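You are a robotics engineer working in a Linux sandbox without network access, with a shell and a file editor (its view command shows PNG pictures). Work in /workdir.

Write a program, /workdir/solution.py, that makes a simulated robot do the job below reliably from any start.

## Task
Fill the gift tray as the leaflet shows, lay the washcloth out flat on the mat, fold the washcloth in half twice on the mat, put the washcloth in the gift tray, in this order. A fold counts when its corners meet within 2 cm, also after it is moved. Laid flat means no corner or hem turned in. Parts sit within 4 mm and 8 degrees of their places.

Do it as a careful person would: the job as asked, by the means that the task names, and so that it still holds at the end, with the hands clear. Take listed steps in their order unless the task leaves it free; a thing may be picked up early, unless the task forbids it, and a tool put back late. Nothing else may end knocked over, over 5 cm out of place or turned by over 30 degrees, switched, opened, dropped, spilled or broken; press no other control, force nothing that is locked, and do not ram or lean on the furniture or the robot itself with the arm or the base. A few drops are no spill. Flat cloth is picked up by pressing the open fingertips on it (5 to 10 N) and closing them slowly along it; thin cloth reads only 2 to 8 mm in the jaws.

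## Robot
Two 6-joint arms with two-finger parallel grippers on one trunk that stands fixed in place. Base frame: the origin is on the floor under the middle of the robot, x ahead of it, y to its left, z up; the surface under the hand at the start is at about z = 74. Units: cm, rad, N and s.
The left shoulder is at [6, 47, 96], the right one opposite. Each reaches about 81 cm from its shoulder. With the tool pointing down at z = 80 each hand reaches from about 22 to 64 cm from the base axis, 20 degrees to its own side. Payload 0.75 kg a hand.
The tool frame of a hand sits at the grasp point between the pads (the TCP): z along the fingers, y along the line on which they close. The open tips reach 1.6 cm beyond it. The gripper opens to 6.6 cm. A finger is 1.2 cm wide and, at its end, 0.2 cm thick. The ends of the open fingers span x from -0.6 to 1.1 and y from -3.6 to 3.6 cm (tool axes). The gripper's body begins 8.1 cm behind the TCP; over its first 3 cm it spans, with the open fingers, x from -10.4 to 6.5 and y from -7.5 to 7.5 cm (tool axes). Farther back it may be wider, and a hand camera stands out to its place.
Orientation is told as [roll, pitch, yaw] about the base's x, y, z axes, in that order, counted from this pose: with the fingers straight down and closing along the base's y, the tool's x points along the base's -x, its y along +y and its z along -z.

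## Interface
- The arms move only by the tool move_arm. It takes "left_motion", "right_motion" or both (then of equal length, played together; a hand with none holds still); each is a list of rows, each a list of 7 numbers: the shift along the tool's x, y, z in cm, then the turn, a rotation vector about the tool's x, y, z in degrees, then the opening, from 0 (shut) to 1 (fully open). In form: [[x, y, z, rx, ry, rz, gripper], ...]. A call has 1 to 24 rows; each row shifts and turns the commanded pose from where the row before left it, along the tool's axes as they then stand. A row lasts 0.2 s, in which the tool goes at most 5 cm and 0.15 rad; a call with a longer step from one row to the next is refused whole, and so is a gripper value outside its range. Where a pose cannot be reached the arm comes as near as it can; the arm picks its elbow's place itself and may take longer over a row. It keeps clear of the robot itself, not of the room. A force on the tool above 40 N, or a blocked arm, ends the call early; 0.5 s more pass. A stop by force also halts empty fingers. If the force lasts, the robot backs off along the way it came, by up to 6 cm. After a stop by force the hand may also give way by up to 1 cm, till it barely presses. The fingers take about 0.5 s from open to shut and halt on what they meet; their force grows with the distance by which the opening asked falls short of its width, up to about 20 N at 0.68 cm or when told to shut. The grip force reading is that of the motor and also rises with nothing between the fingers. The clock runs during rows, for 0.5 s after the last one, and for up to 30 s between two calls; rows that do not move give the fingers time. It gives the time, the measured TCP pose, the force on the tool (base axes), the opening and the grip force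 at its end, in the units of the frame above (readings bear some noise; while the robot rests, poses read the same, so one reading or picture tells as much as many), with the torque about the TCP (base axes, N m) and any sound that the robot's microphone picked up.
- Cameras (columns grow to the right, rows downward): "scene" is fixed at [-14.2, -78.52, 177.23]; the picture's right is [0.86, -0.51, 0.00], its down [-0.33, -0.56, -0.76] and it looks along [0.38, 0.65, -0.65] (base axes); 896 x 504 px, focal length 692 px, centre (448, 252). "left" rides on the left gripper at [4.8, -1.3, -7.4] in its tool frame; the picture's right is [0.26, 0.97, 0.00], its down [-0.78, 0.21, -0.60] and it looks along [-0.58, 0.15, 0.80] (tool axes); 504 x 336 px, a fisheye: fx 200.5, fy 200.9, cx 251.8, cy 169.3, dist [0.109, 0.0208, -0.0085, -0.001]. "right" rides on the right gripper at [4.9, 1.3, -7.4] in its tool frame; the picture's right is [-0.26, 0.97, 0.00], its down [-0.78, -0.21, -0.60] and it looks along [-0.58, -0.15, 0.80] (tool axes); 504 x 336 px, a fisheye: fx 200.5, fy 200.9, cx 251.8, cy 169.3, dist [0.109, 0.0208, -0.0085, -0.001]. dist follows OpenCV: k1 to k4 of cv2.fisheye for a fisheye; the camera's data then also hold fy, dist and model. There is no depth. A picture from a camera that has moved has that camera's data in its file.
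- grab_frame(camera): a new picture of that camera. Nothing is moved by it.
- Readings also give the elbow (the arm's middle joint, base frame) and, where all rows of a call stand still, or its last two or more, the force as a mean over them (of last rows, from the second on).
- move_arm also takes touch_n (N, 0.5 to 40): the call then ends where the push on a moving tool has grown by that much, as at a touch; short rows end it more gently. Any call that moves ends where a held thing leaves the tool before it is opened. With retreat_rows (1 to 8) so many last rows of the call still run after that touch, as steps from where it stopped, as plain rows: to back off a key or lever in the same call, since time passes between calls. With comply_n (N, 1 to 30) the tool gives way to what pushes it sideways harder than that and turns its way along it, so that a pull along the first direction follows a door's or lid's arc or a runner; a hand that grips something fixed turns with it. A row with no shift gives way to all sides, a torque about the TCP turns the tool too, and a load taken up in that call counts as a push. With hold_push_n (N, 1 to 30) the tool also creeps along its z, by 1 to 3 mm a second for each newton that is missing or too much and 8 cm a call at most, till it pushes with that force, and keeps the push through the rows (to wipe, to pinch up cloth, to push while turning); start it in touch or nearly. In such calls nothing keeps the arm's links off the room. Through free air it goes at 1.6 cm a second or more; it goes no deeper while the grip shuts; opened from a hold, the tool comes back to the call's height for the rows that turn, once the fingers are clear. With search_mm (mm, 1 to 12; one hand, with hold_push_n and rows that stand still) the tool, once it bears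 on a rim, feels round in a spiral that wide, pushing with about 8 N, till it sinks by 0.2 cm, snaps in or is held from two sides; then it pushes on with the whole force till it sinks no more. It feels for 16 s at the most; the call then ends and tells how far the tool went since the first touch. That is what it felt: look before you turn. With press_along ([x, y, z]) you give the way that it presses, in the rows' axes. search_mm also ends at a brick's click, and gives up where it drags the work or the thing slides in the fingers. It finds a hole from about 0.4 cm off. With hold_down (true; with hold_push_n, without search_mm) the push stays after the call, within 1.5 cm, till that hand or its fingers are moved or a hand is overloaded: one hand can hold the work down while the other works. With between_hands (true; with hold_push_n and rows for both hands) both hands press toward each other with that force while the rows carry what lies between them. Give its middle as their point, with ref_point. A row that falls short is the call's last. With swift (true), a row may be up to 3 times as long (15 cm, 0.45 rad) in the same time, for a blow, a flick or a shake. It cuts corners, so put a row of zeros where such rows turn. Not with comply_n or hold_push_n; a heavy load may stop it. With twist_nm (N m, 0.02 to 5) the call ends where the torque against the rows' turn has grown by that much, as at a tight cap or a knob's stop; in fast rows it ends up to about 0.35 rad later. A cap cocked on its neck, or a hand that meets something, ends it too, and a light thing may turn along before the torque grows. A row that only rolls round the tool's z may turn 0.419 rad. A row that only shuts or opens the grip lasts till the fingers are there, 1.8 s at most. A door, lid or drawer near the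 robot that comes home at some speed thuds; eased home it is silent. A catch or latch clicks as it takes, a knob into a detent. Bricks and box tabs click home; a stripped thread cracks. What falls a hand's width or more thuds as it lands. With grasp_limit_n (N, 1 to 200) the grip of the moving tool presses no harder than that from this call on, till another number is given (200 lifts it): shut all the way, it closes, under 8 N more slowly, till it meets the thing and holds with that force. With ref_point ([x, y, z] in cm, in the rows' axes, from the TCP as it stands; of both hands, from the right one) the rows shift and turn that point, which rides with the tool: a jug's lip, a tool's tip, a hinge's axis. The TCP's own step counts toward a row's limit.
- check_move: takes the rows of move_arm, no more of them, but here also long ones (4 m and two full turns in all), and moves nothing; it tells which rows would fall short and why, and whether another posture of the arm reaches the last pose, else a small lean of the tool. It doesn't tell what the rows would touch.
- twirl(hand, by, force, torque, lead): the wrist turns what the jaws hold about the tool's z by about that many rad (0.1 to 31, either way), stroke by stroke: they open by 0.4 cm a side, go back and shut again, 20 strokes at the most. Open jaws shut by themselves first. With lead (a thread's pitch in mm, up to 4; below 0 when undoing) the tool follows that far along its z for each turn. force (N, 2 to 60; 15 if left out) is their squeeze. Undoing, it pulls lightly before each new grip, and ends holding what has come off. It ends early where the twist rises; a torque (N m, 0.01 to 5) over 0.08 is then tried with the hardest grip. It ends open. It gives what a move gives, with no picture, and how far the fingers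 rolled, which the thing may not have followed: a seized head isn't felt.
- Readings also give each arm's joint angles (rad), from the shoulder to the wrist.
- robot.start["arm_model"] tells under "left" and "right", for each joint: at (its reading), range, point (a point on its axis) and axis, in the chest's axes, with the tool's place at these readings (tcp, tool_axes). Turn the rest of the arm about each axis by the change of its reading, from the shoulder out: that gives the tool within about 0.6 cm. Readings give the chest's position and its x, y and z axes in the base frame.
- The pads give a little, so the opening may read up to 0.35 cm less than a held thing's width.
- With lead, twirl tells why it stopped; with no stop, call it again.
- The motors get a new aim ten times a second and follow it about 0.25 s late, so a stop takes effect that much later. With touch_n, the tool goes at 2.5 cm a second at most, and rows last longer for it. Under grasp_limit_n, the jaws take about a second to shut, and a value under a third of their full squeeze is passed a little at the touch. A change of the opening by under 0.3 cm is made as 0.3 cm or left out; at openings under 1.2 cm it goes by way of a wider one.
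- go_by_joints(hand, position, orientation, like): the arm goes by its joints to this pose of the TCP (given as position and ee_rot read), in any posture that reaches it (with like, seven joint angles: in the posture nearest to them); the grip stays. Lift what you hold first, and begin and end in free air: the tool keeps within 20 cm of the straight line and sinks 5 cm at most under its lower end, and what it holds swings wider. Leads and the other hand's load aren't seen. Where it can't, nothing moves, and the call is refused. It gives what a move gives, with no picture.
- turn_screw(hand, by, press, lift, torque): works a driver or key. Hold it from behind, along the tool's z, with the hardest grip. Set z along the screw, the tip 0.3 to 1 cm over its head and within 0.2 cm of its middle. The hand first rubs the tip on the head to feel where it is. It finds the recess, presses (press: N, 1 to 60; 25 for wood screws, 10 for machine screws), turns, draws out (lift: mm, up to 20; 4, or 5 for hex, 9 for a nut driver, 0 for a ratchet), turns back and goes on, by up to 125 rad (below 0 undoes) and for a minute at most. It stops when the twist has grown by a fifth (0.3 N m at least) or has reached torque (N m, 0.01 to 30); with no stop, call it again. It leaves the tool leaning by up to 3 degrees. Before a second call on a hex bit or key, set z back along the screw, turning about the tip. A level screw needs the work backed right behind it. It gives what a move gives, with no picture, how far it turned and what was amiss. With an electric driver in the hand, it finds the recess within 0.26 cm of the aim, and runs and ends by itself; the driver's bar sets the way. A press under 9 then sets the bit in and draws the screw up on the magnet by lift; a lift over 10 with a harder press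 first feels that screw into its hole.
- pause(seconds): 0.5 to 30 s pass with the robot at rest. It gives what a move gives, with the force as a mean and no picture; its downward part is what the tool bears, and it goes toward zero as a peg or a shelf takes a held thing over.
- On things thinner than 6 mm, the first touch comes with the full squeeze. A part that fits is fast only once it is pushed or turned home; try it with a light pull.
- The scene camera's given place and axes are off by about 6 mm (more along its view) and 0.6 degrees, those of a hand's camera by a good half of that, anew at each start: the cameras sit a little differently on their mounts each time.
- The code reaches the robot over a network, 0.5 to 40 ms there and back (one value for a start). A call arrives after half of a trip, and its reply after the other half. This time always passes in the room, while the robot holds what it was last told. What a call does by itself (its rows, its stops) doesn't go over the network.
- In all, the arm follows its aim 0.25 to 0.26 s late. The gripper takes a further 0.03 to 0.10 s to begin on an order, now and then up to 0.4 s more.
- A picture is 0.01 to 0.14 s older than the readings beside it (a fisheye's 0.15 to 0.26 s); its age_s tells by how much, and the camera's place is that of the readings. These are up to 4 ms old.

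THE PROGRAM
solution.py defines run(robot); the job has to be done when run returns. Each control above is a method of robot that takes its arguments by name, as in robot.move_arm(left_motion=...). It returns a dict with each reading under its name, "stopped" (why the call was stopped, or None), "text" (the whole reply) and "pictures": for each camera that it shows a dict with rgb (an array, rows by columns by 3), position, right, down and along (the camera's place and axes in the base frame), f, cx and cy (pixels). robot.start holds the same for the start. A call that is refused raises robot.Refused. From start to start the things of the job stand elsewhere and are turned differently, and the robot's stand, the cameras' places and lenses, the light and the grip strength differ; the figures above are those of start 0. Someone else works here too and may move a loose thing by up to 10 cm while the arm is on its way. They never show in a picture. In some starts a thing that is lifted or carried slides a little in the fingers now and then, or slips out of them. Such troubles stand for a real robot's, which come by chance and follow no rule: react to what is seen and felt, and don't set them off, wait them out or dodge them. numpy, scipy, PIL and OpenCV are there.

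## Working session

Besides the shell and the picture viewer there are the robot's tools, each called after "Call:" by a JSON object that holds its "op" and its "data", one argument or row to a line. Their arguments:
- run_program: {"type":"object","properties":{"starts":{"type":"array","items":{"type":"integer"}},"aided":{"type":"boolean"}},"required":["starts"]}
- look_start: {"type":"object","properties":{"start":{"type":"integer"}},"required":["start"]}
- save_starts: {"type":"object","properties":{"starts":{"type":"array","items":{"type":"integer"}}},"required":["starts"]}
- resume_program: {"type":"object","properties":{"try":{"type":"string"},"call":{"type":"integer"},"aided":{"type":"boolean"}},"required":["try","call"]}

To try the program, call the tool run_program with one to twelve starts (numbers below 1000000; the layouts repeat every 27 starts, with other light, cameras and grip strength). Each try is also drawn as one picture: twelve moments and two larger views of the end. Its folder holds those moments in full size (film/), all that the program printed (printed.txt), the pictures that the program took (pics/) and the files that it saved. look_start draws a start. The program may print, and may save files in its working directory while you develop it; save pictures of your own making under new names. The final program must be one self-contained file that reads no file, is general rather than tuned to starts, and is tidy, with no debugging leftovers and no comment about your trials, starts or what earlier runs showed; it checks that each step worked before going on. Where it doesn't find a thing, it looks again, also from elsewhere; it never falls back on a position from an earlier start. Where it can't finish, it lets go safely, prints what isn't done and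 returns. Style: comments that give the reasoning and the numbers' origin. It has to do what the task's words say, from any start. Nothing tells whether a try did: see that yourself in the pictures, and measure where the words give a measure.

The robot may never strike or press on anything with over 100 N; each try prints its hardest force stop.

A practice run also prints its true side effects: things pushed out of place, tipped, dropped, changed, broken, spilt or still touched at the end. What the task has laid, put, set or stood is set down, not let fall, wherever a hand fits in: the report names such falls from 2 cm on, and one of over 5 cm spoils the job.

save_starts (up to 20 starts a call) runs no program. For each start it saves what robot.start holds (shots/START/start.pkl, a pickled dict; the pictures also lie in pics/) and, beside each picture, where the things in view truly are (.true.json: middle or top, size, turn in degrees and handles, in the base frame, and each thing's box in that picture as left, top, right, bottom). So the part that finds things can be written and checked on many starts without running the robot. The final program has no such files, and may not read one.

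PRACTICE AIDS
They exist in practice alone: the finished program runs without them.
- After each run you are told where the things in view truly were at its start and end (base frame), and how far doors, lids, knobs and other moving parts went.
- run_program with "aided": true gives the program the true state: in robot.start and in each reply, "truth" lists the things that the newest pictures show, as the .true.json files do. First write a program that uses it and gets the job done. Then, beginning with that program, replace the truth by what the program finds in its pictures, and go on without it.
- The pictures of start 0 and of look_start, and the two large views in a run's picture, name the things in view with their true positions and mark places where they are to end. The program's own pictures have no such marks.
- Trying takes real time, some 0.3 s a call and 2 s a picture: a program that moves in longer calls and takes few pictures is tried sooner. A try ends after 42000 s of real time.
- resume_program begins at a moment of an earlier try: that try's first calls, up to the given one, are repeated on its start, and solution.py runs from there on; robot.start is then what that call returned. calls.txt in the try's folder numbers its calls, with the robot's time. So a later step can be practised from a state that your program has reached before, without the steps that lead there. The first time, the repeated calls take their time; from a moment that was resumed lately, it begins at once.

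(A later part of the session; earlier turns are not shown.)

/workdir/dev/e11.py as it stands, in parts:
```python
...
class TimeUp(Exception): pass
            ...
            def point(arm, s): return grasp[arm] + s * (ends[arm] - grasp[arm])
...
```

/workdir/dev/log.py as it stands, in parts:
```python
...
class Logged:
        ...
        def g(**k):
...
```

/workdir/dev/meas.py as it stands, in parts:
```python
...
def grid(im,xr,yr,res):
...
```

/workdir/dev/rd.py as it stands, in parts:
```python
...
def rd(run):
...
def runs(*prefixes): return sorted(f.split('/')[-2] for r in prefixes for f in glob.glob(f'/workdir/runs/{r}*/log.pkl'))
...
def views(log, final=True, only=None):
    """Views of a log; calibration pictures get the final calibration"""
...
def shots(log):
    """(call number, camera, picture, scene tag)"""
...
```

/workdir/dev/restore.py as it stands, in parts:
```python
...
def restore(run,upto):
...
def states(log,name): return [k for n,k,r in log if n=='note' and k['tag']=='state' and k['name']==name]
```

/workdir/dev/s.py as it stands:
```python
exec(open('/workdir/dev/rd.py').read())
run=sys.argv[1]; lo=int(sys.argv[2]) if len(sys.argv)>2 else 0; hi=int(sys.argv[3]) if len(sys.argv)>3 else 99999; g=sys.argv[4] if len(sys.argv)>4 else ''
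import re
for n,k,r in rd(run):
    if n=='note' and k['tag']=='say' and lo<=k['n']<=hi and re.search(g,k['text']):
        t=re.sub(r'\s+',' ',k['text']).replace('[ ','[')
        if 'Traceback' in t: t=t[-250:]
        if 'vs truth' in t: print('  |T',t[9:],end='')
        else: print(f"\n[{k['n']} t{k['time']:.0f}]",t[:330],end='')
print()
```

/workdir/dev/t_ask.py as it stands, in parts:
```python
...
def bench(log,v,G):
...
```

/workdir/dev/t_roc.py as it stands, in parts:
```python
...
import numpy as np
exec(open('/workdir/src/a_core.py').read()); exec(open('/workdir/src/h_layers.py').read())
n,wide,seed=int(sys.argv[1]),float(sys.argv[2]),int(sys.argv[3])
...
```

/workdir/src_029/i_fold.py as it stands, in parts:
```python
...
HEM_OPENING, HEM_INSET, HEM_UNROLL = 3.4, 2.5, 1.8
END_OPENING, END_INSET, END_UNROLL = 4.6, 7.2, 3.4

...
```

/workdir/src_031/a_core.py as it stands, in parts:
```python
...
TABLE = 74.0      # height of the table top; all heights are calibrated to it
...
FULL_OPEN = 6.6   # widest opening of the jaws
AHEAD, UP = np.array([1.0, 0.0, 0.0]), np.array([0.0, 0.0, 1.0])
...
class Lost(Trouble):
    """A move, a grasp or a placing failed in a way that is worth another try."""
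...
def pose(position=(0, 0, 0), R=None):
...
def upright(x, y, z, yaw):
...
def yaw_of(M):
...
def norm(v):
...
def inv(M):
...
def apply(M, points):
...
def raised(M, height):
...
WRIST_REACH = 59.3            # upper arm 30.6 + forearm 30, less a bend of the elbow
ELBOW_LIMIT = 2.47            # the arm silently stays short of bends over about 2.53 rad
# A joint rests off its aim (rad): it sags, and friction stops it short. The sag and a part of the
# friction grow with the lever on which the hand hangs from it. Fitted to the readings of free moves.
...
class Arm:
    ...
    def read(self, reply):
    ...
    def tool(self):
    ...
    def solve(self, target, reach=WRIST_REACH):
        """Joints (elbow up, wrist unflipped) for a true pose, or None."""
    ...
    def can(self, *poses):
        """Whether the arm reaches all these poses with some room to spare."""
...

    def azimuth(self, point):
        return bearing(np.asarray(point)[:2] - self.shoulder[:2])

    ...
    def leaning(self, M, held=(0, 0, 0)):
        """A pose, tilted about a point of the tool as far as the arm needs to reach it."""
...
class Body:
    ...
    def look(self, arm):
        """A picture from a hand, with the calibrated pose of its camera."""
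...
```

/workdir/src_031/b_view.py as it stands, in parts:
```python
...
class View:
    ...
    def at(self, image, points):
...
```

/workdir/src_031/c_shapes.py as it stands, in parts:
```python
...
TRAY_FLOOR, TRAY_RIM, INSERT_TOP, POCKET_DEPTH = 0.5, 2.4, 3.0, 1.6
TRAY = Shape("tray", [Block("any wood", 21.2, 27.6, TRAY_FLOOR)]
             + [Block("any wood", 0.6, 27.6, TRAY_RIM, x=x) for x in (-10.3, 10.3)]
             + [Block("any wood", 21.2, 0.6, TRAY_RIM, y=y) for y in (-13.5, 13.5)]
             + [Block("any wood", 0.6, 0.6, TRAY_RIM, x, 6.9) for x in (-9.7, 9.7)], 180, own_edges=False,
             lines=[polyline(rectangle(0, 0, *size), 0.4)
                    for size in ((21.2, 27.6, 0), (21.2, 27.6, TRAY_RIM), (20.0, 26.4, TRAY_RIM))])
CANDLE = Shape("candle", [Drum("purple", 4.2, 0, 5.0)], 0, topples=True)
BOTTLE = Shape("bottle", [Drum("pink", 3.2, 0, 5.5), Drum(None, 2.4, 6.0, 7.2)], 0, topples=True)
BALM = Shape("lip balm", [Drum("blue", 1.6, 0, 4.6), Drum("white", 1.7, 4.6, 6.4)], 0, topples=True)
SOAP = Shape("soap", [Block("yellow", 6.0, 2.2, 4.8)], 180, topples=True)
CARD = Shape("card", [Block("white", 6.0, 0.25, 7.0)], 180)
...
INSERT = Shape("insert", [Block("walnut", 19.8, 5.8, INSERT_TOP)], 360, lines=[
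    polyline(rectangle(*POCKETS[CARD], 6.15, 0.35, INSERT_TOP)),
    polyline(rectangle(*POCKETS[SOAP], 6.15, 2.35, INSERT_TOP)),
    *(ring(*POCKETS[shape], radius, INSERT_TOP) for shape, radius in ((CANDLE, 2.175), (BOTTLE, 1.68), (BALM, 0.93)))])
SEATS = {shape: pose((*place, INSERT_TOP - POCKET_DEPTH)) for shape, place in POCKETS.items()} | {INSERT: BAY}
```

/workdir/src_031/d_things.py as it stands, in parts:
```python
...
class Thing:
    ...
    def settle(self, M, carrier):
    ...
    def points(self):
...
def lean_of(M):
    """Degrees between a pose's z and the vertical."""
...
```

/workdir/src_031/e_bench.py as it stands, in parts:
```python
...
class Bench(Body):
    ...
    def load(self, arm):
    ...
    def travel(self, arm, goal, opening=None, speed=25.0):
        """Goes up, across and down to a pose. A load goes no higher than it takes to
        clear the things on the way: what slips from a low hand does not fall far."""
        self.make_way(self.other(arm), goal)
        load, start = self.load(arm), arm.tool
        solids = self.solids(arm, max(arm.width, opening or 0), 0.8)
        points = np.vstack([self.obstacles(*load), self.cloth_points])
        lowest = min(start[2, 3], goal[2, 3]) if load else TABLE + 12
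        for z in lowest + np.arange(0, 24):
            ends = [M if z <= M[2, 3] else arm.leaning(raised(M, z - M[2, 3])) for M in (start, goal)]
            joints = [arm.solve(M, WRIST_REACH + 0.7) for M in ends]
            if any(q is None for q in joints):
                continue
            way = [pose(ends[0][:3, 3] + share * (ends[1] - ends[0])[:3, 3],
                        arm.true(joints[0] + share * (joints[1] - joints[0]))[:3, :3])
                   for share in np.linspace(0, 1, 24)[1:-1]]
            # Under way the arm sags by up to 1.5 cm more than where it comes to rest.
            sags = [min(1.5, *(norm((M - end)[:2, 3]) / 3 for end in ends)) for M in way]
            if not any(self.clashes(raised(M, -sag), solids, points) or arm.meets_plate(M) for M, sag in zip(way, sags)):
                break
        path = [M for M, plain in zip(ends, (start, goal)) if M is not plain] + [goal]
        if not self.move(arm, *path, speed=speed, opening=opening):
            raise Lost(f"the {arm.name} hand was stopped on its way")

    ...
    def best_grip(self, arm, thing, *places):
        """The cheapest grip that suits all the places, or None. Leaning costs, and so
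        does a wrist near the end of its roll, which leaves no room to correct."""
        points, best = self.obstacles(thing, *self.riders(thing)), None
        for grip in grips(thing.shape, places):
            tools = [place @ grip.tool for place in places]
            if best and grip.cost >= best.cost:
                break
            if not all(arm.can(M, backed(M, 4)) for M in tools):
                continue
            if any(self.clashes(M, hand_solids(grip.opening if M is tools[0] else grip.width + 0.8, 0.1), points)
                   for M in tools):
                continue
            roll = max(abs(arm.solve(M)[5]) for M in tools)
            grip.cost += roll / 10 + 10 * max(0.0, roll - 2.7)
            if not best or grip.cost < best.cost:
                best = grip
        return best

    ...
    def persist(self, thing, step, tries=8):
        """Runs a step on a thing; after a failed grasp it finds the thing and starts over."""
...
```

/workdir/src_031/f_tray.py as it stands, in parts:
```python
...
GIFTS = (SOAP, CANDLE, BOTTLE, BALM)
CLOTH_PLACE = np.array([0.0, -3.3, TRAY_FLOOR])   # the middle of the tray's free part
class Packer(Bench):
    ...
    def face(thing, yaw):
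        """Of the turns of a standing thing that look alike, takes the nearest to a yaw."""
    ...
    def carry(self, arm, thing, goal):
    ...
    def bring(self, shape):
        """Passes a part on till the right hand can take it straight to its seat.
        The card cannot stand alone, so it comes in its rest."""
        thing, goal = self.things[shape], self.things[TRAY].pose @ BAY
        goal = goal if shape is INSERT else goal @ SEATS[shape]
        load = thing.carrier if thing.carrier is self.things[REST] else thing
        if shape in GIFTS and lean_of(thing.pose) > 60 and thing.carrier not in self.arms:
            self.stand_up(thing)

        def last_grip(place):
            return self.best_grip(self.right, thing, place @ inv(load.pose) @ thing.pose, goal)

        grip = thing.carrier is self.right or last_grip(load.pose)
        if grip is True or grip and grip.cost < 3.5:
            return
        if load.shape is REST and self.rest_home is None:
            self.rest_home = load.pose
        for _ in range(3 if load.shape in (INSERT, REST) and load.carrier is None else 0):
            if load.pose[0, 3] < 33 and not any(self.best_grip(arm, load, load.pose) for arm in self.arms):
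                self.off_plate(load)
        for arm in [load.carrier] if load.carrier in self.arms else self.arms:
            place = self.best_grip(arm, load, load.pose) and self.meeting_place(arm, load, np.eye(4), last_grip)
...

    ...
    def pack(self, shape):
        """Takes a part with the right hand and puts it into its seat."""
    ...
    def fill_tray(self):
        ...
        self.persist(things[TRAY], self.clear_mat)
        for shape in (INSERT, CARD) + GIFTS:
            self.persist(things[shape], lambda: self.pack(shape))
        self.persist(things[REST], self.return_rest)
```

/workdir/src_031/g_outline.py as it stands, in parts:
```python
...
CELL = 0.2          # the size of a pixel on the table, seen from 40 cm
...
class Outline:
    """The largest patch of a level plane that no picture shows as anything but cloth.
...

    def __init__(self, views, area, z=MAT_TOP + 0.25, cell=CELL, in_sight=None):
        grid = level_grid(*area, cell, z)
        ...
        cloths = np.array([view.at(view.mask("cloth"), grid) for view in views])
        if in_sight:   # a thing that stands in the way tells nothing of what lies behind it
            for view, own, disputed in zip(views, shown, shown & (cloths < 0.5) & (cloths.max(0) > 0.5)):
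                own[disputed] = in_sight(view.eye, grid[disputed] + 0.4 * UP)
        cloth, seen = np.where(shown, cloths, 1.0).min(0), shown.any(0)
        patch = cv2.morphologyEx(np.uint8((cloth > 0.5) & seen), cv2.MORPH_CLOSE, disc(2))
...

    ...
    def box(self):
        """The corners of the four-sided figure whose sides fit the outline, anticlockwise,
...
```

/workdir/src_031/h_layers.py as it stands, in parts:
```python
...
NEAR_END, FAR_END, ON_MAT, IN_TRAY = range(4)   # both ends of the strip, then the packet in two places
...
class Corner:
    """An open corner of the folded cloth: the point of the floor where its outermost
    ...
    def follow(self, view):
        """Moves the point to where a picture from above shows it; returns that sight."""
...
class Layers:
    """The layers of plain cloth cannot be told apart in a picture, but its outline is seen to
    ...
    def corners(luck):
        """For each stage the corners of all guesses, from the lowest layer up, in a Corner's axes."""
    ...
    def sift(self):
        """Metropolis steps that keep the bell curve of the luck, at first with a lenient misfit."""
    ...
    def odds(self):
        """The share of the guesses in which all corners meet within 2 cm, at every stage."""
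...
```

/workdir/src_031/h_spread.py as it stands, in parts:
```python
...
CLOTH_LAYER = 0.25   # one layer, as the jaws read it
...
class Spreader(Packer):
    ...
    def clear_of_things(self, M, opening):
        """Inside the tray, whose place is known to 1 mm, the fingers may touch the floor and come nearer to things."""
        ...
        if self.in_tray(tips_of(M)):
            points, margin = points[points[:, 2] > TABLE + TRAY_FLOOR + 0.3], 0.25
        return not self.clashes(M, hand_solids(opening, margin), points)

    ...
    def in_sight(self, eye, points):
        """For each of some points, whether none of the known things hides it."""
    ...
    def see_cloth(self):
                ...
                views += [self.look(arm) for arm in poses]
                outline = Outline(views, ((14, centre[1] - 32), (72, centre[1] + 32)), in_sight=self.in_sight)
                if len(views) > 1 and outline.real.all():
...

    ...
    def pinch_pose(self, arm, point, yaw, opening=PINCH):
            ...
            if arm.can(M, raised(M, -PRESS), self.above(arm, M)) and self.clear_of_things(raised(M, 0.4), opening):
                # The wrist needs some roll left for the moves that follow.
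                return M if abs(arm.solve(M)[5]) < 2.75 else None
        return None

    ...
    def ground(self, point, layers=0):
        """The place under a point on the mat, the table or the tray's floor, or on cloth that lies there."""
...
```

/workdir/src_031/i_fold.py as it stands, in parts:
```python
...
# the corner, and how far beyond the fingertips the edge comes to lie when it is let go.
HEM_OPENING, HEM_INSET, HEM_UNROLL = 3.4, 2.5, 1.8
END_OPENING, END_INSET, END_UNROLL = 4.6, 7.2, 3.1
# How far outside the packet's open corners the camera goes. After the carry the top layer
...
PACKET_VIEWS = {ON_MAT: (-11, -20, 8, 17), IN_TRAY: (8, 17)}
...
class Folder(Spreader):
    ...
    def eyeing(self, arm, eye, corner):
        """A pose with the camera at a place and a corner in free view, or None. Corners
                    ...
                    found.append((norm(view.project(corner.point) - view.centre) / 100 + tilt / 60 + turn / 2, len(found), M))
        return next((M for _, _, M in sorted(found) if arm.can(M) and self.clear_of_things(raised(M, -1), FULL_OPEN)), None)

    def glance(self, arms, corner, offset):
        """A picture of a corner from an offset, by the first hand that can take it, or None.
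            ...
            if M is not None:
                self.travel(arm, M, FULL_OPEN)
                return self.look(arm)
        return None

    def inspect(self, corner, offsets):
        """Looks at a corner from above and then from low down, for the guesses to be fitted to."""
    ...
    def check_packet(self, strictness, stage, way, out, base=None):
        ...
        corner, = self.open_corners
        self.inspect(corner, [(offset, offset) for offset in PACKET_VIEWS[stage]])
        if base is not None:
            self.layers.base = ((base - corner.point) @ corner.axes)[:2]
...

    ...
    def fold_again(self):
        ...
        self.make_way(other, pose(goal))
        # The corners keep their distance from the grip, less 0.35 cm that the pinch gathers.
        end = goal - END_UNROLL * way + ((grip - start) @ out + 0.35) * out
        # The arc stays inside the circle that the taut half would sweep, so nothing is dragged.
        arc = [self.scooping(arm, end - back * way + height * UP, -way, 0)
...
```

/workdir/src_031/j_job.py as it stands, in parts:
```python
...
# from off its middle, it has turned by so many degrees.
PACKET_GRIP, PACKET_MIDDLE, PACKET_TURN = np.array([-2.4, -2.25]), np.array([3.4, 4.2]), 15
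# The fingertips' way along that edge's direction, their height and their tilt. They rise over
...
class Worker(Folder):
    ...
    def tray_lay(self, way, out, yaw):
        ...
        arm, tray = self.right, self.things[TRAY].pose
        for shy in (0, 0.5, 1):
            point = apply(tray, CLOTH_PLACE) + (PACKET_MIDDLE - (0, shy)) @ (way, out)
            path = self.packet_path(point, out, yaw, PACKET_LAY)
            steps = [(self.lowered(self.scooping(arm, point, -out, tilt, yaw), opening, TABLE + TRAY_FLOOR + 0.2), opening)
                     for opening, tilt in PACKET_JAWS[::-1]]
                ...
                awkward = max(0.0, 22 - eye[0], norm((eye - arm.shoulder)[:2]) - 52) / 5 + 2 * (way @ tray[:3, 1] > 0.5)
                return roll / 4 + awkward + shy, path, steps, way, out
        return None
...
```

View /workdir/dev/v.png

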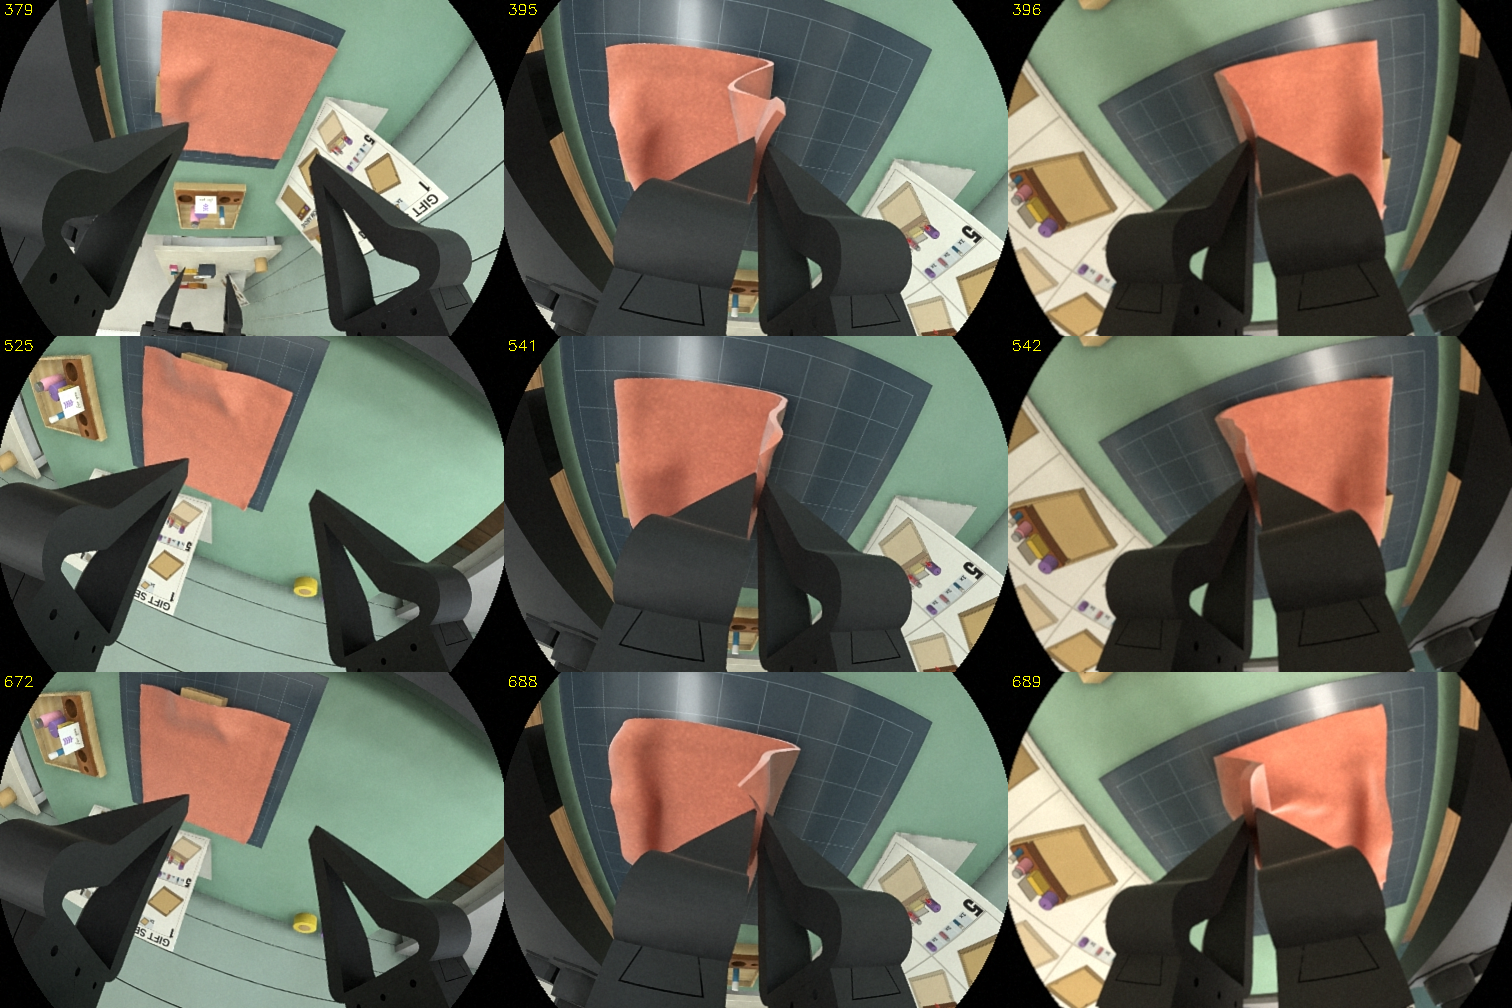

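```bash
cd /workdir; python3 dev/s.py 031_start461 170 215 . | cut -c1-170 | head -30; python3 dev/t_pics.py 031_start461 $(python3 - <<'EOF'
exec(open('/workdir/dev/rd.py').read())
print(*[s[0] for s in shots(rd('031_start461')) if 172<s[0]<200][:4])
EOF
); cat src/d_things.py
```

```text
[174 t238] refit insert [-0.07 -0.18 -0.1 -0.18 -0.15 1.84] 0.84 216  |T  [0.03 0.06 -0.03] 0.0
[174 t238] seated soap [-0.1 -0. -0.09 -1.17 0.47 -0.55] 0.76
[174 t238] refit insert [-0. 0. -0. -0.19 -0.14 0.01] 0.85 196  |T  [0.03 0.06 -0.03] 0.1
[177 t243] refit candle [0.27 0.09 -0.03 0.04 0.11 -0.03] 0.87 78  |T  [0.11 0.09 -0.16] 0.0
[179 t246] take candle [0.02 -0.01 0.05] [-0.2 0.4 1.2]
[180 t247] width 4.09 27.0
[182 t252] STOP stopped in row 13 (right hand): the held thing left the tool; the commanded pose is now the measured one
[182 t252] LOST the candle slipped out of the right hand
[188 t258] LOST the candle cannot be brought within reach
[194 t277] refit insert [-0.04 -0.08 -0. -0.01 -0.01 -0. ] 0.6 18  |T  [0.09 0.13 0.11] 0.5
[194 t277] refit insert [-0.1 -0.14 -0.08 -0.29 -0.16 -0.46] 0.92 316  |T  [-0. -0. 0.03] 0.0
[200 t285] LOST the candle cannot be brought within reach
[206 t300] refit insert [0.07 0.14 0. 0. -0.01 -1.28] 0.64 21  |T  [0.16 0.28 0.03] -0.8
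[212 t308] LOST the candle cannot be brought within reach


# ---------------------------------------------------------------------------
# Finding things: their colours give a rough pose, their edges the exact one
# ---------------------------------------------------------------------------

class Thing:
    """A shape and its pose, which rides with its carrier: a thing, a hand or None."""

    def __init__(self, shape):
        self.shape, self.name = shape, shape.name
        self.carrier = self.offset = None
        self.origin = self.held_width = None   # where it was taken from, and what the jaws then read
        self.seated, self.sweeps = False, 0

    def settle(self, M, carrier):
        self.carrier, self.offset = carrier, M if carrier is None else inv(carrier.pose) @ M

    def rides_on(self, carrier):
        return self.carrier is carrier or (isinstance(self.carrier, Thing) and self.carrier.rides_on(carrier))

    @property
    def pose(self):
        return self.offset if self.carrier is None else self.carrier.pose @ self.offset

    @property
    def middle(self):
        return apply(self.pose, self.shape.middle)

    @property
    def points(self):
        return apply(self.pose, self.shape.points)


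def lean_of(M):
    """Degrees between a pose's z and the vertical."""
    return np.degrees(np.arccos(min(1.0, abs(M[2, 2]))))


def level_grid(low, high, step, z):
    xs, ys = (np.arange(a, b + step / 2, step) for a, b in zip(low, high))
    return np.stack([*np.meshgrid(xs, ys, indexing="ij"), np.full((len(xs), len(ys)), z)], -1)


def votes(view, colour):
    """For a colour 1, for the bare ground -1, and less against for what may hide it."""
    ground = view.mask("table") | view.mask("mat")
    return np.select([view.mask(colour), ground, view.clear], [1.0, -1.0, -0.4], 0.0)


def candidates(shape, views, area):
    """The likeliest places in an area: spots of the thing's colour and size."""
    found = []
    # From straight above, the lip balm shows nothing but its cap.
    for part in shape.parts if shape is BALM else shape.parts[:1]:
        grid = level_grid(*area, 0.5, TABLE + part.points[:, 2].mean())
        seen = sum(view.at(view.clear, grid) for view in views)
        plan = sum(view.at(view.mask(part.colour), grid) for view in views) / (seen + 0.5)
        sigma = np.sqrt(shape.size[0] * shape.size[1]) / 3 / 0.5
        blurred = [cv2.GaussianBlur(plan, (0, 0), k * sigma, borderType=cv2.BORDER_CONSTANT) for k in (1, 2.5)]
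        score = blurred[0] - blurred[1]
        peaks = (score == cv2.dilate(score, disc(6))) & (score > max(0.01, 0.4 * score.max()))
        found += list(grid[peaks][np.argsort(-score[peaks])[:3]])
    return found


def match(shape, stance, views, centre, radius, yaws, floor):
    """Slides the thing's silhouettes, with a border that counts against, over the
    views' votes. Returns the best agreement (1 at most) and its pose."""
    step = np.clip(shape.size.max() / 40, 0.15, 0.3)
    level = floor + apply(stance, shape.middle)[2]
    half = int((norm(shape.size[:2]) / 2 + shape.size[2] + 1) / step)
    slack = int(radius / step)
    grid = level_grid(centre[:2] - (half + slack) * step, centre[:2] + (half + slack) * step, step, level)
    colours = {part.colour for part in shape.parts} - {None}
    plans = {(view, colour): view.at(votes(view, colour), grid) for view in views for colour in colours}
    best = (-np.inf, None)
    for yaw in yaws:
        M = upright(*centre[:2], floor, yaw) @ stance
        agreement = weight = 0.0
        for (view, colour), plan in plans.items():
            own, other = np.zeros((2, 2 * half + 1, 2 * half + 1), np.uint8)
            for part in shape.parts:
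                rays = apply(M, part.corners) - view.eye
                cast = view.eye + rays * ((level - view.eye[2]) / np.minimum(rays[:, 2:], -1.0))
                cells = np.int32(16 * ((cast[:, :2] - centre[:2]) / step + half)[:, ::-1])
                cv2.fillConvexPoly(own if part.colour == colour else other, cv2.convexHull(cells), 1, shift=4)
            template = (2 * np.float32(own) - cv2.dilate(own, disc(4))) * (1 - other)
            agreement = agreement + cv2.matchTemplate(plan, template, cv2.TM_CCORR)
            weight = weight + cv2.matchTemplate(np.float32(plan != 0), np.abs(template), cv2.TM_CCORR)
        # Half a silhouette is added, so that a glimpse cannot score high.
        score = agreement / (weight + 0.5 * np.abs(template).sum() + 1)
        cell = np.unravel_index(score.argmax(), score.shape)
        if score[cell] > best[0]:
            best = (score[cell], shifted(M, np.r_[(np.array(cell) - slack) * step, 0]))
    return best


def visible_edges(shape, M, view, others):
    """The edges that no part of the thing itself, or of another, hides from a view."""
    edges = shape.edges(apply(inv(M), view.eye))
    points = apply(M, edges[:, :3])
    shown = view.at(view.clear, points) > 0.5
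    for other, place in [(shape, M)] + [(thing.shape, thing.pose) for thing in others]:
        eye = apply(inv(place), view.eye)
        rays = apply(inv(place), points) - eye
        for part in other.parts:
            # Its own parts are shrunk, or they would hide their edges; others grow by their error.
            margin = -0.03 if other is shape else 0.08
            shown &= entry(eye, rays, part.solid + [0, 0, 0, margin]) > 1
    return edges[shown]


# How far a pose may be from the guess (cm and rad): resting on a support, in level
# axes, and held in the jaws, in the tool's axes, where it can slide and swivel.
RESTING = (1.0, 1.0, 0.2, 0.01, 0.01, 0.1)
HELD = (0.5, 0.1, 0.5, 0.015, 0.1, 0.02)
ASKEW = (0.7, 0.7, 0.4, 0.1, 0.1, 0.05)   # with one side on the rim of its seat
PROPPED = (1.0, 1.0, 1.0, 0.15, 0.15, 0.1)   # anyhow on other things


def fit_shape(shape, guess, views, others, reach=5.0, spread=RESTING, axes=None):
    """Fits a shape to the edges in views, from up to `reach` pixels away. Returns
    its pose, the share of its edge points that agree and their number."""
    frame = pose(apply(guess, shape.middle)) if axes is None else axes
    in_frame, change = inv(frame) @ guess, np.eye(4)
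    for reach in np.geomspace(reach, 1.5, 4):
        M, sightings, total = frame @ change @ in_frame, [], 0
        for view in views:
            edges = visible_edges(shape, M, view, others)
            points, pixels, normals = find_edges(view, M, edges, view.smooth, reach, least=7.0)
            sightings.append((view, frame, apply(in_frame, points), pixels, normals))
            total += len(edges)
        change, miss, _ = fit_edges(sightings, change, np.eye(4), spread, reach / 3)
    agreeing = (np.abs(miss) < 0.8).sum()
    return frame @ change @ in_frame, agreeing / (total + 10), agreeing


def facing(view, point, within=60.0):
    return norm(point - view.eye) < within and view.at(view.lens, np.array([point]))[0] > 0.5


def nearest_views(views, point):
    return sorted((view for view in views if facing(view, point)), key=lambda view: norm(view.eye - point))[:4]


def askew_fits(shape, seat, views, others):
    """Scored poses of a part that hangs in its seat, with one side on the rim."""
    fits = []
    for way, rise in itertools.product(range(0, 360, 90 if shape.period else 60), (0.45, 0.8)):
        half = min(np.abs(heading(way)) @ shape.size, shape.size[:2].max()) / 2
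        guess = seat @ pose(UP * (POCKET_DEPTH - rise), rot(heading(way + 90) * min(0.45, rise / half)))
        M, share, _ = fit_shape(shape, guess, views, others, 9.0, ASKEW)
        agreement, _ = match(shape, pose(R=M[:3, :3]), views, M[:3, 3], 0.3, [0], M[2, 3])
        fits.append((agreement + share - 0.1, M))   # in doubt, a part stands straight
    return fits


def propped_fits(shape, rough, views, others):
    """Scored poses of a thing that has fallen onto others, and lies higher and aslant."""
    fits, middle = [], pose(apply(rough, shape.middle))
    slants = [np.zeros(3)] + [0.2 * heading(yaw_of(rough) + turn) for turn in range(0, 360, 90)]
    for lift, slant in itertools.product((1.0, 3.0, 5.0), slants):
        stance = middle @ pose(UP * lift, rot(slant)) @ inv(middle) @ rough
        _, M = match(shape, pose(R=stance[:3, :3]), views, stance[:3, 3], 3.0, [0], stance[2, 3])
        M, share, _ = fit_shape(shape, M, views, others, 9.0, PROPPED)
        agreement, _ = match(shape, pose(R=M[:3, :3]), views, M[:3, 3], 0.3, [0], M[2, 3])
        fits.append((agreement + share - 0.07, M))
    return fits


def search(shape, views, others, area, floors=(TABLE + 0.25,), last=None, seat=None, fallen=False):
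    """The pose of a shape somewhere in an area (lowest and highest x, y), or None. Its
    last known pose, if it stood upright, is always among those tried, and so is its seat."""
    hits, fits = [], []
    if seat is not None and nearest_views(views, seat[:3, 3]):
        fits = askew_fits(shape, seat, nearest_views(views, seat[:3, 3]), others)
    if last is not None and lean_of(last) < 10 and nearest_views(views, last[:3, 3]):
        level = upright(*last[:2, 3], min(floors, key=lambda floor: abs(floor - last[2, 3])), yaw_of(last))
        hits.append((1.0, level, np.eye(4), shape.period, nearest_views(views, last[:3, 3])))
    for centre in candidates(shape, views, area):
        near = nearest_views(views, centre)
        for stance, floor in itertools.product(shape.stances if near else [], floors):
            turns = 180 if shape.period else 360 * (abs(stance[2, 2]) < 0.9)
            agreement, M = match(shape, stance, near, centre, 2 + shape.size.max() / 4, range(0, max(turns, 1), 15), floor)
            hits.append((agreement, M @ inv(stance), stance, turns, near))
            if shape is TRAY:   # nearly square, so a quarter turn may score better by chance
                hits.append((agreement, M @ upright(0, 0, 0, 90), stance, turns, near))
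    for _, base, stance, turns, near in sorted(hits, key=lambda hit: -hit[0])[:5]:
        yaws = yaw_of(base) + (np.arange(-9, 10, 1.5) if turns else np.zeros(1))
        agreement, rough = match(shape, stance, near, base[:3, 3], 1.5, yaws, base[2, 3])
        # A silhouette may be the same after half a turn; inner edges tell which is right.
        for turn in range(0, max(shape.period, 1), 180) if agreement > 0.15 else []:
            M, share, _ = fit_shape(shape, rough @ upright(0, 0, 0, turn), near, others)
            fits.append((agreement + share, M))
    # True poses score 0.3 to 0.65 by colour and 0.6 to 0.95 by edges.
    score, M = max(fits, key=lambda fit: fit[0], default=(0, None))
    if fallen and M is not None and score < 1.3:
        for turn in range(0, max(shape.period, 1), 180):
            fits += propped_fits(shape, M @ upright(0, 0, 0, turn), nearest_views(views, M[:3, 3]) or views, others)
        score, M = max(fits, key=lambda fit: fit[0])
    search.last = (score, 0)
    return M if score > 0.8 else None
```

View /workdir/dev/v.png

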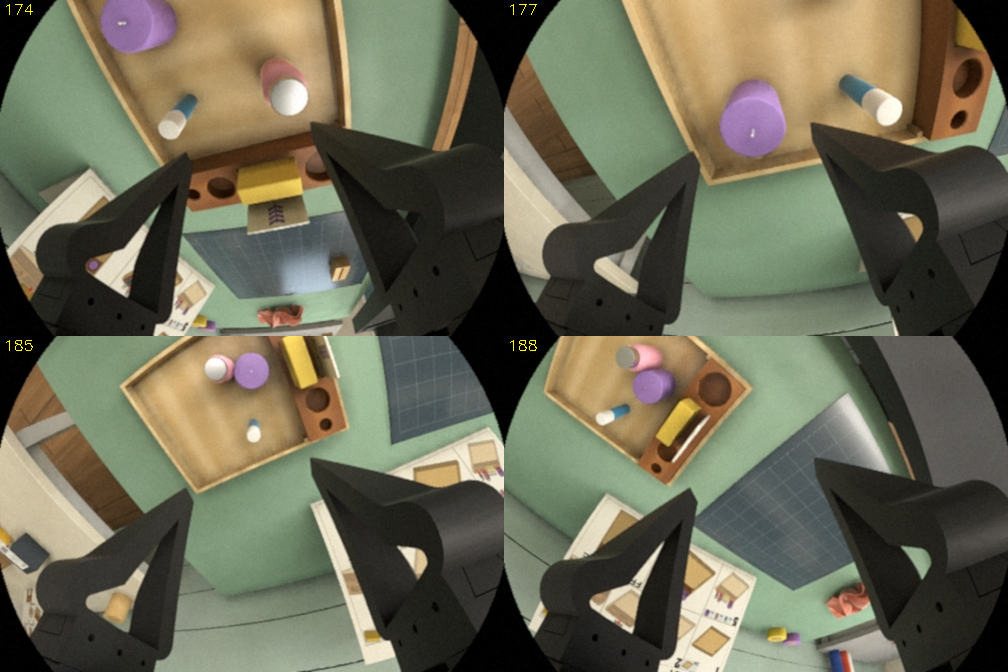

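```bash
cd /workdir; python3 - <<'EOF'
import re
def sub(f,a,b):
    s=open('src/'+f).read(); assert s.count(a)==1,(f,a,s.count(a)); open('src/'+f,'w').write(s.replace(a,b))
# drums from any side
sub('f_tray.py','''        grip = thing.carrier is self.right or last_grip(load.pose)
''','''        if not shape.period and thing.carrier not in self.arms:
            # A drum can be gripped from any side, and may have landed close beside another thing.
            sides = (thing.pose @ upright(0, 0, 0, turn) for turn in (0, 90, 45, -45, 20, -20, 70, -70))
            thing.settle(next(filter(last_grip, sides), thing.pose), thing.carrier)
        grip = thing.carrier is self.right or last_grip(load.pose)
''')
sub('f_tray.py','''        for shape in (INSERT, CARD) + GIFTS:
            self.persist(things[shape], lambda: self.pack(shape))
''','''        for shape in (INSERT, CARD, SOAP):
            self.persist(things[shape], lambda: self.pack(shape))
        # The round gifts are one step of the leaflet, so one that is hemmed in may wait for the others.
        for last, shape in itertools.product((False, True), (CANDLE, BOTTLE, BALM)):
            try:
                if not things[shape].seated:
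                    self.persist(things[shape], lambda: self.pack(shape), 8 if last else 4)
            except Trouble:
                if last or any(map(self.busy, self.arms)):
                    raise
''')
# tray floor
sub('h_spread.py','points[points[:, 2] > TABLE + TRAY_FLOOR + 0.3], 0.25','points[points[:, 2] > self.things[TRAY].pose[2, 3] + TRAY_FLOOR + 0.3], 0.25')
sub('j_job.py','opening, TABLE + TRAY_FLOOR + 0.2), opening)','opening, point[2] + 0.2), opening)')
sub('j_job.py','np.array([-2.4, -2.25]), np.array([3.4, 4.2]), 15','np.array([-3.8, -2.25]), np.array([2.5, 4.9]), 3')
sub('j_job.py','for shy in (0, 0.5, 1):','for shy in (0, 0.4, 0.8, 1.2, 1.6):')
sub('j_job.py','roll / 4 + awkward + shy,','roll / 4 + awkward + 2 * shy,')
# second fold
sub('i_fold.py','3.4, 2.5, 1.8','3.4, 2.5, 2.0')
sub('i_fold.py','4.6, 7.2, 3.1','4.6, 7.2, 3.4')
sub('i_fold.py','''        # The corners keep their distance from the grip, less 0.35 cm that the pinch gathers.
        end = goal - END_UNROLL * way + ((grip - start) @ out + 0.35) * out
''','''        # The corners keep their distance from the grip, less 0.25 cm that the pinch gathers. Those that
        # curl off the strip's line spring back to it, and a thick bunch in the jaws unrolls less far.
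        # The factors are fitted to measured landings.
        curl = np.clip((goal - start) @ out, -0.8, 0.8)
        unroll = END_UNROLL - 0.8 * curl - 0.65 * (arm.width > 3.5 * CLOTH_LAYER)
        end = goal - unroll * way + ((grip - start) @ out + 0.25 - 1.1 * curl) * out
''')
sub('i_fold.py','''                self.travel(arm, M, FULL_OPEN)
                return self.look(arm)
        return None
''','''                with contextlib.suppress(Lost):
                    self.travel(arm, M, FULL_OPEN)
                    return self.look(arm)
        return None
''')
# travel: fall back on the highest way that the arm can take
sub('e_bench.py','''        for z in lowest + np.arange(0, 24):
            ends = [M if z <= M[2, 3] else arm.leaning(raised(M, z - M[2, 3])) for M in (start, goal)]
            joints = [arm.solve(M, WRIST_REACH + 0.7) for M in ends]
            if any(q is None for q in joints):
                continue
''','''        path = None
        for z in lowest + np.arange(0, 24):
            ends = [M if z <= M[2, 3] else arm.leaning(raised(M, z - M[2, 3])) for M in (start, goal)]
            joints = [arm.solve(M, WRIST_REACH + 0.7) for M in ends]
            if any(q is None for q in joints):
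                continue
            path = [M for M, plain in zip(ends, (start, goal)) if M is not plain] + [goal]
''')
sub('e_bench.py','''        path = [M for M, plain in zip(ends, (start, goal)) if M is not plain] + [goal]
        if not self.move(arm, *path, speed=speed, opening=opening):
''','''        if path is None:
            raise Lost(f"the {arm.name} hand has no way to {goal[:3, 3].round()}")
        if not self.move(arm, *path, speed=speed, opening=opening):
''')
# outline: the insert is no cloth
sub('g_outline.py','cell=CELL, in_sight=None):','cell=CELL, bench=None):')
sub('g_outline.py','''        if in_sight:   # a thing that stands in the way tells nothing of what lies behind it
            for view, own, disputed in zip(views, shown, shown & (cloths < 0.5) & (cloths.max(0) > 0.5)):
                own[disputed] = in_sight(view.eye, grid[disputed] + 0.4 * UP)
''','''        if bench:
            # A thing that stands in the way tells nothing of what lies behind it.
            for view, own, disputed in zip(views, shown, shown & (cloths < 0.5) & (cloths.max(0) > 0.5)):
                own[disputed] = bench.in_sight(view.eye, grid[disputed] + 0.4 * UP)
            # In warm light the insert's wood and the bath salts pass for cloth.
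            taken = (np.abs(apply(inv(bench.things[INSERT].pose), grid)[..., :2]) < INSERT.size[:2] / 2 + CELL).all(-1)
            shown[:, taken], cloths[:, taken] = True, 0
''')
sub('h_spread.py','in_sight=self.in_sight)','bench=self)')
EOF
cat > /tmp/t.py <<'EOF'
exec(open('/workdir/dev/restore.py').read())
p,log,tr,G=restore('031_start483',591); arm=p.right
I=[k for k in states(log,'placed')][0]
print(arm.tool[:3,3])
class Stop(Exception): pass
def move(arm,*path,**o): print('move',[M[:3,3].round() for M in path],[round(lean_of(M)) for M in path]); return True
p.move=move; p.look=lambda arm:None
arm.view=views(log,only={591})[0]
C=I['C'].mean(0); c=Corner(IN_TRAY,p.ground(C+0.8*(I['way']+I['out'])),I['way'],I['out']); print(c.point,c.first,c.second)
for off in ((0,0,18),(8,8,14),(17,17,14),(-11,-11,14)): print(off); p.glance([p.right,p.left],c,off)
for run,n in (('031_start464',503),('031_start464',841),('031_start460',962),('031_start483',760)):
    p,log,tr,G=restore(run,n); k=[k for m,k,r in log if m=='note' and k['tag']=='outline' and k['n']<=n][-1]; V=views(log,only=set(range(k['first']+1,k['n']+1))); c=k['points'].mean(0)
    o=Outline(V,((14,c[1]-32),(72,c[1]+32)),bench=p); B=o.box()[0]; print(run,norm(B-np.roll(B,1,0)),round(o.area),o.real.mean().round(2),np.abs(apply(inv(p.things[TRAY].pose),o.points)-CLOTH_PLACE).max(0))
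p,log,tr,G=restore('031_start461',188); T=p.things
for s in (CANDLE,BOTTLE,BALM): T[s].settle(T[s].pose,T[TRAY]); p.face(T[s],yaw_of(T[TRAY].pose))
y=yaw_of(T[CANDLE].pose); p.rest_home=None; p.bring(CANDLE); print('turned',yaw_of(T[CANDLE].pose)-y, p.best_grip(p.right,T[CANDLE],T[CANDLE].pose,T[INSERT].pose@SEATS[CANDLE]).cost)
EOF
python3 /tmp/t.py; cat dev/t_lays2.py | head -40
```

```text
[ 32.86 -39.79 103.56]
[ 60.08 -36.72  74.5 ] [0.71 0.7  0.  ] [ 0.7  -0.71  0.  ]
(0, 0, 18)
"""How often no lay is possible when tray and packet are a little elsewhere"""
import sys,os; sys.path.insert(0,'/workdir/dev'); sys.path.insert(0,'/workdir'); os.chdir('/tmp')
import solution as S, numpy as np
from mock import Mock
R=np.random.default_rng(1)
for n in [int(a) for a in sys.argv[1:]]:
    m=Mock(S,n); S.LOG=S.Logged(m); S.G=np.eye(4); p=S.Worker(S.LOG); p.mat=S.upright(*S.LOG.truth['mat']['top'],0); T=p.things; bad=[]
    for k in range(8):
        T[S.TRAY].settle(S.tpose('tray')@S.upright(*R.normal(0,2,2),0,R.normal(0,6)),None); 'card rest' in S.LOG.truth and T[S.REST].settle(S.tpose('card rest'),None)
        T[S.TRAY].settle(S.shifted(T[S.TRAY].pose,p.tray_shift()),None); T[S.INSERT].settle(T[S.TRAY].pose@S.BAY,T[S.TRAY])
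        for g in S.GIFTS+(S.CARD,): T[g].settle(T[S.INSERT].pose@S.SEATS[g],T[S.INSERT])
        side=p.folding_arm().side; x,y=p.mat[:2,3]; hem=np.array([max(28.4,x-16.2)+R.normal(0.5,1.3),np.clip(6.5*side,y-2,y+2),74.2]); way=-side*S.heading(90); Q=S.spin(R.normal(0,4))
        c=S.Corner(2,hem+(13.3+R.normal(0,0.7))*way,Q@way,-Q@S.AHEAD)
        if hasattr(S,'VARIANTS'): S.PACKET_GRIP,S.PACKET_MIDDLE,S.PACKET_TURN=S.VARIANTS['NF'[k%2]]
        try: p.packet_yaw(c)
        except S.Lost: bad.append((k,c.point[:2].round(1).tolist(),T[S.TRAY].pose[:2,3].round().tolist(),round(S.yaw_of(T[S.TRAY].pose)),[len(p.tray_lays(c,S.bearing(c.second)+a)) for a in(90,-90)]))
    if bad: print(n,bad,flush=True)Traceback (most recent call last):
  File "/tmp/t.py", line 10, in <module>
    for off in ((0,0,18),(8,8,14),(17,17,14),(-11,-11,14)): print(off); p.glance([p.right,p.left],c,off)
                                                                        ~~~~~~~~^^^^^^^^^^^^^^^^^^^^^^^^
  File "<string>", line 2728, in glance
  File "<string>", line 2715, in eyeing
AttributeError: 'NoneType' object has no attribute 'moved_to'
```

```bash
cd /workdir; sed -i 's|^arm.view=views(log,only={591})\[0\]|V=views(log,only=set(range(500,592))); arm.view=V[-1]; p.left.view=[v for v in V if v.eye[1]>-15][-1]|' /tmp/t.py; python3 /tmp/t.py; python3 dev/s.py 031_start483 588 600 . | head
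```

```text
[ 32.86 -39.79 103.56]
[ 60.08 -36.72  74.5 ] [0.71 0.7  0.  ] [ 0.7  -0.71  0.  ]
(0, 0, 18)
(8, 8, 14)
move [array([ 66., -38.,  86.]), array([ 66., -38.,  80.])] [15, 15]
(17, 17, 14)
(-11, -11, 14)
move [array([ 51., -37.,  86.]), array([ 51., -37.,  83.])] [15, 15]
031_start464 [15.47 15.21 13.4  16.28] 227 1.0 [ 8.62 10.4   0.05]
031_start464 [15.93 15.07  9.52 19.02] 202 1.0 [ 9.29 10.26  0.05]
031_start460 [15.72 15.75 14.45 15.2 ] 233 1.0 [10.78  8.54  0.05]
031_start483 [14.56 16.21 15.39 15.  ] 234 0.97 [12.03  9.64  0.05]
turned 90.0 0.13582335021632594

[591 t837] size [15.36 16.11] 211 44.0
[591 t837] LOST Lost('the right hand cannot reach [60. -36. 84.]')
[597 t846] pair 0.0
[597 t846] one hand right [60.1 -34.57] 0.28
[600 t850] tip moved [-0.26 -2.04] [118. 103.]
```

```bash
cd /workdir; head -9 /tmp/t.py > /tmp/t2.py; cat >> /tmp/t2.py <<'EOF'
M=p.eyeing(arm,c.at(0,0,18),c); print(M[:3,3],lean_of(M),arm.solve(M),arm.range.T)
for h in (0.5,1,2,4,8,12): N=arm.leaning(raised(M,h)); print(h,lean_of(N),arm.solve(N,60))
print(arm.solve(arm.tool))
EOF
python3 /tmp/t2.py
```

```text
[ 32.86 -39.79 103.56]
[ 60.08 -36.72  74.5 ] [0.71 0.7  0.  ] [ 0.7  -0.71  0.  ]
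[ 59.59 -37.05  83.95] 29.999999999999993 [ 0.23  0.54  1.65 -0.28  0.49 -3.  ] [[-3.05 -1.82  0.03 -3.05 -1.83 -3.05]
 [ 3.05  1.22  3.11  3.05  2.2   3.05]]
0.5 29.999999999999993 None
1 29.999999999999993 None
2 29.999999999999993 None
4 29.999999999999993 None
8 29.999999999999993 None
12 29.999999999999993 None
[ 0.25 -0.43  2.1  -0.    1.25  0.31]
```

```bash
cd /workdir; python3 - <<'EOF'
def sub(f,a,b):
    s=open('src/'+f).read(); assert s.count(a)==1,(f,a,s.count(a)); open('src/'+f,'w').write(s.replace(a,b))
sub('i_fold.py','''        return next((M for _, _, M in sorted(found) if arm.can(M) and self.clear_of_things(raised(M, -1), FULL_OPEN)), None)
''','''        return next((M for _, _, M in sorted(found) if arm.can(M) and arm.roll(M) < EASY_ROLL
                     and self.clear_of_things(raised(M, -1), FULL_OPEN)), None)
''')
sub('a_core.py','''# A joint rests off''','''EASY_ROLL = 2.75              # the wrist rolls 3.05 rad each way; this leaves some for the next move
# A joint rests off''')
sub('a_core.py','''    def azimuth(self, point):''','''    def roll(self, M):
        return abs(self.solve(M)[5])

    def azimuth(self, point):''')
sub('h_spread.py','''                # The wrist needs some roll left for the moves that follow.
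                return M if abs(arm.solve(M)[5]) < 2.75 else None''','''                return M if arm.roll(M) < EASY_ROLL else None''')
sub('e_bench.py','max(abs(arm.solve(M)[5]) for M in tools)','max(map(arm.roll, tools))')
sub('e_bench.py','roll - 2.7)','roll - EASY_ROLL)')
sub('i_fold.py','''        self.inspect(corner, [(offset, offset) for offset in PACKET_VIEWS[stage]])
''','''        # Where the tray hides the corners, the verdict rests on what was seen before the carry.
        with contextlib.suppress(*[Lost] * (stage == IN_TRAY)):
            self.inspect(corner, [(offset, offset) for offset in PACKET_VIEWS[stage]])
''')
EOF
cat > dev/t_est.py <<'EOF'
"""The estimator as it now is, on logged sights"""
exec(open('/workdir/dev/rd.py').read())
cache='/tmp/sights.pkl'
def gap(C): return cdist(C[:,:2],C[:,:2]).max()
if not os.path.exists(cache):
    D=[]
    for run in runs('029','031'):
        log=rd(run); S={}; v=None
        for n,k,r in log:
            if n!='note' or k['tag']!='state': continue
            if k['name']=='hreleased': S={}; cur=None; fresh=True
            if k['name']=='inspect' and 'sights' in k:
                S[k['stage']]=k['sights']; P=(k['C'][k['order']][[1,2,3,0]]-k['point'])@k['axes']
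            if k['name']=='judge':
                st=max(k['stages']); o=None
                if st==2 and fresh: cur=dict(run=run,S=dict(S),base=k.get('base'),gap=gap(k['C']),P=P,old=k['odds']); D.append(cur); fresh=False
                if st==3 and cur and 'S3' not in cur: cur.update(S3=dict(S),gap3=gap(k['C']),P3=P,old3=k['odds'])
            if k['name']=='cdone' and cur and 'after' not in cur: cur.update(after=gap(k['C']),variant=k['variant'])
    pickle.dump(D,open(cache,'wb'))
D=pickle.load(open(cache,'rb'))
def run_one(S,base):
    L=Layers(np.random.default_rng(0)); L.sights={s:S[s] for s in S if s<2}; L.sift(); o1=L.odds()
    L.sights[2]=S[2]; L.base=base if base is not None else None
    L.sift(); o=L.odds(); C=L.corners(L.luck)[2]; g=norm(C[:,:,None,:2]-C[:,None,:,:2]).max((1,2)); out=[o1,o,g.mean(),g.std()]
    if 3 in S: L.sights[3]=S[3][:3]; L.sift(); out.append(L.odds())
    return out,C.mean(0)
if __name__=='__main__':
  for d in sorted(D,key=lambda d:d['gap']):
    if d['base'] is None: continue
    o,C=run_one(d.get('S3',d['S']),d['base']); P=d['P']; e=(C-C.mean(0))[:,:2]-(P-P.mean(0))[:,:2]
    print(d['run'][1:3]+d['run'][-3:],f"gap {d['gap']:.2f} after {d.get('after',0):.2f} {d.get('variant','-')} old {d['old']:.2f} now",np.array(o),'err',e.ravel().round(1),flush=True)
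EOF
time python3 dev/t_est.py
```

```text
31467 gap 1.25 after 0.00 - old 0.89 now [0.69 0.92 1.16 0.19] err [ 0.1 -0.   0.2 -0.2 -0.2  0.  -0.1  0.2]
31467 gap 1.43 after 0.00 - old 0.81 now [0.39 0.79 1.36 0.38] err [ 0.  -0.   0.   0.  -0.1  0.   0.1 -0. ]
31469 gap 1.49 after 1.79 N old 0.74 now [0.28 0.7  1.31 0.39 0.73] err [ 0.3  0.1  0.4  0.8 -0.3 -0.2 -0.3 -0.7]
31483 gap 1.50 after 1.60 N old 0.92 now [0.69 0.92 1.23 0.27] err [-0.  -0.1  0.  -0.3  0.  -0.1 -0.   0.4]
31469 gap 1.51 after 1.68 F old 0.84 now [0.69 0.86 0.86 0.33 0.69] err [-0.3 -0.1  0.7 -0.1 -0.6 -0.   0.1  0.1]
31483 gap 1.60 after 1.70 F old 0.47 now [0.68 0.59 1.67 0.26] err [ 0.3  0.2  0.2  0.5  0.1 -0.6 -0.6 -0.1]
31467 gap 1.65 after 0.00 - old 0.76 now [0.3  0.83 1.46 0.26] err [ 0.1 -0.  -0.1  0.1 -0.2  0.1  0.2 -0.2]
31483 gap 1.66 after 2.94 N old 0.54 now [0.47 0.62 1.49 0.21] err [ 0.2 -0.2  0.   0.1 -0.2 -0.  -0.   0.2]
31460 gap 1.80 after 1.81 F old 0.74 now [0.71 0.67 1.41 0.23] err [ 0.1 -0.1  0.2  0.  -0.3 -0.1 -0.   0.1]
31464 gap 1.84 after 1.77 F old 0.78 now [0.67 0.74 1.34 0.25] err [ 0.   0.3 -0.1  0.1 -0.1 -0.5  0.2  0.1]
31460 gap 1.90 after 2.21 N old 0.55 now [0.7  0.58 1.5  0.3  0.69] err [ 0.3 -0.1  0.2  0.  -0.3 -0.1 -0.2  0.1]
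31464 gap 1.94 after 3.52 N old 0.64 now [0.7  0.62 1.51 0.28] err [ 0.3 -0.2  0.2  0.1 -0.3 -0.2 -0.3  0.3]
31460 gap 2.04 after 2.09 F old 0.56 now [0.36 0.55 1.58 0.33 0.62] err [ 0.6 -0.   0.6  0.1 -0.6  0.1 -0.6 -0.3]
31461 gap 2.26 after 2.21 N old 0.43 now [0.44 0.38 1.69 0.32] err [ 0.  -0.  -0.2 -0.1  0.6 -0.5 -0.4  0.6]
real	0m41.716s
user	0m41.804s
sys	0m0.088s
```

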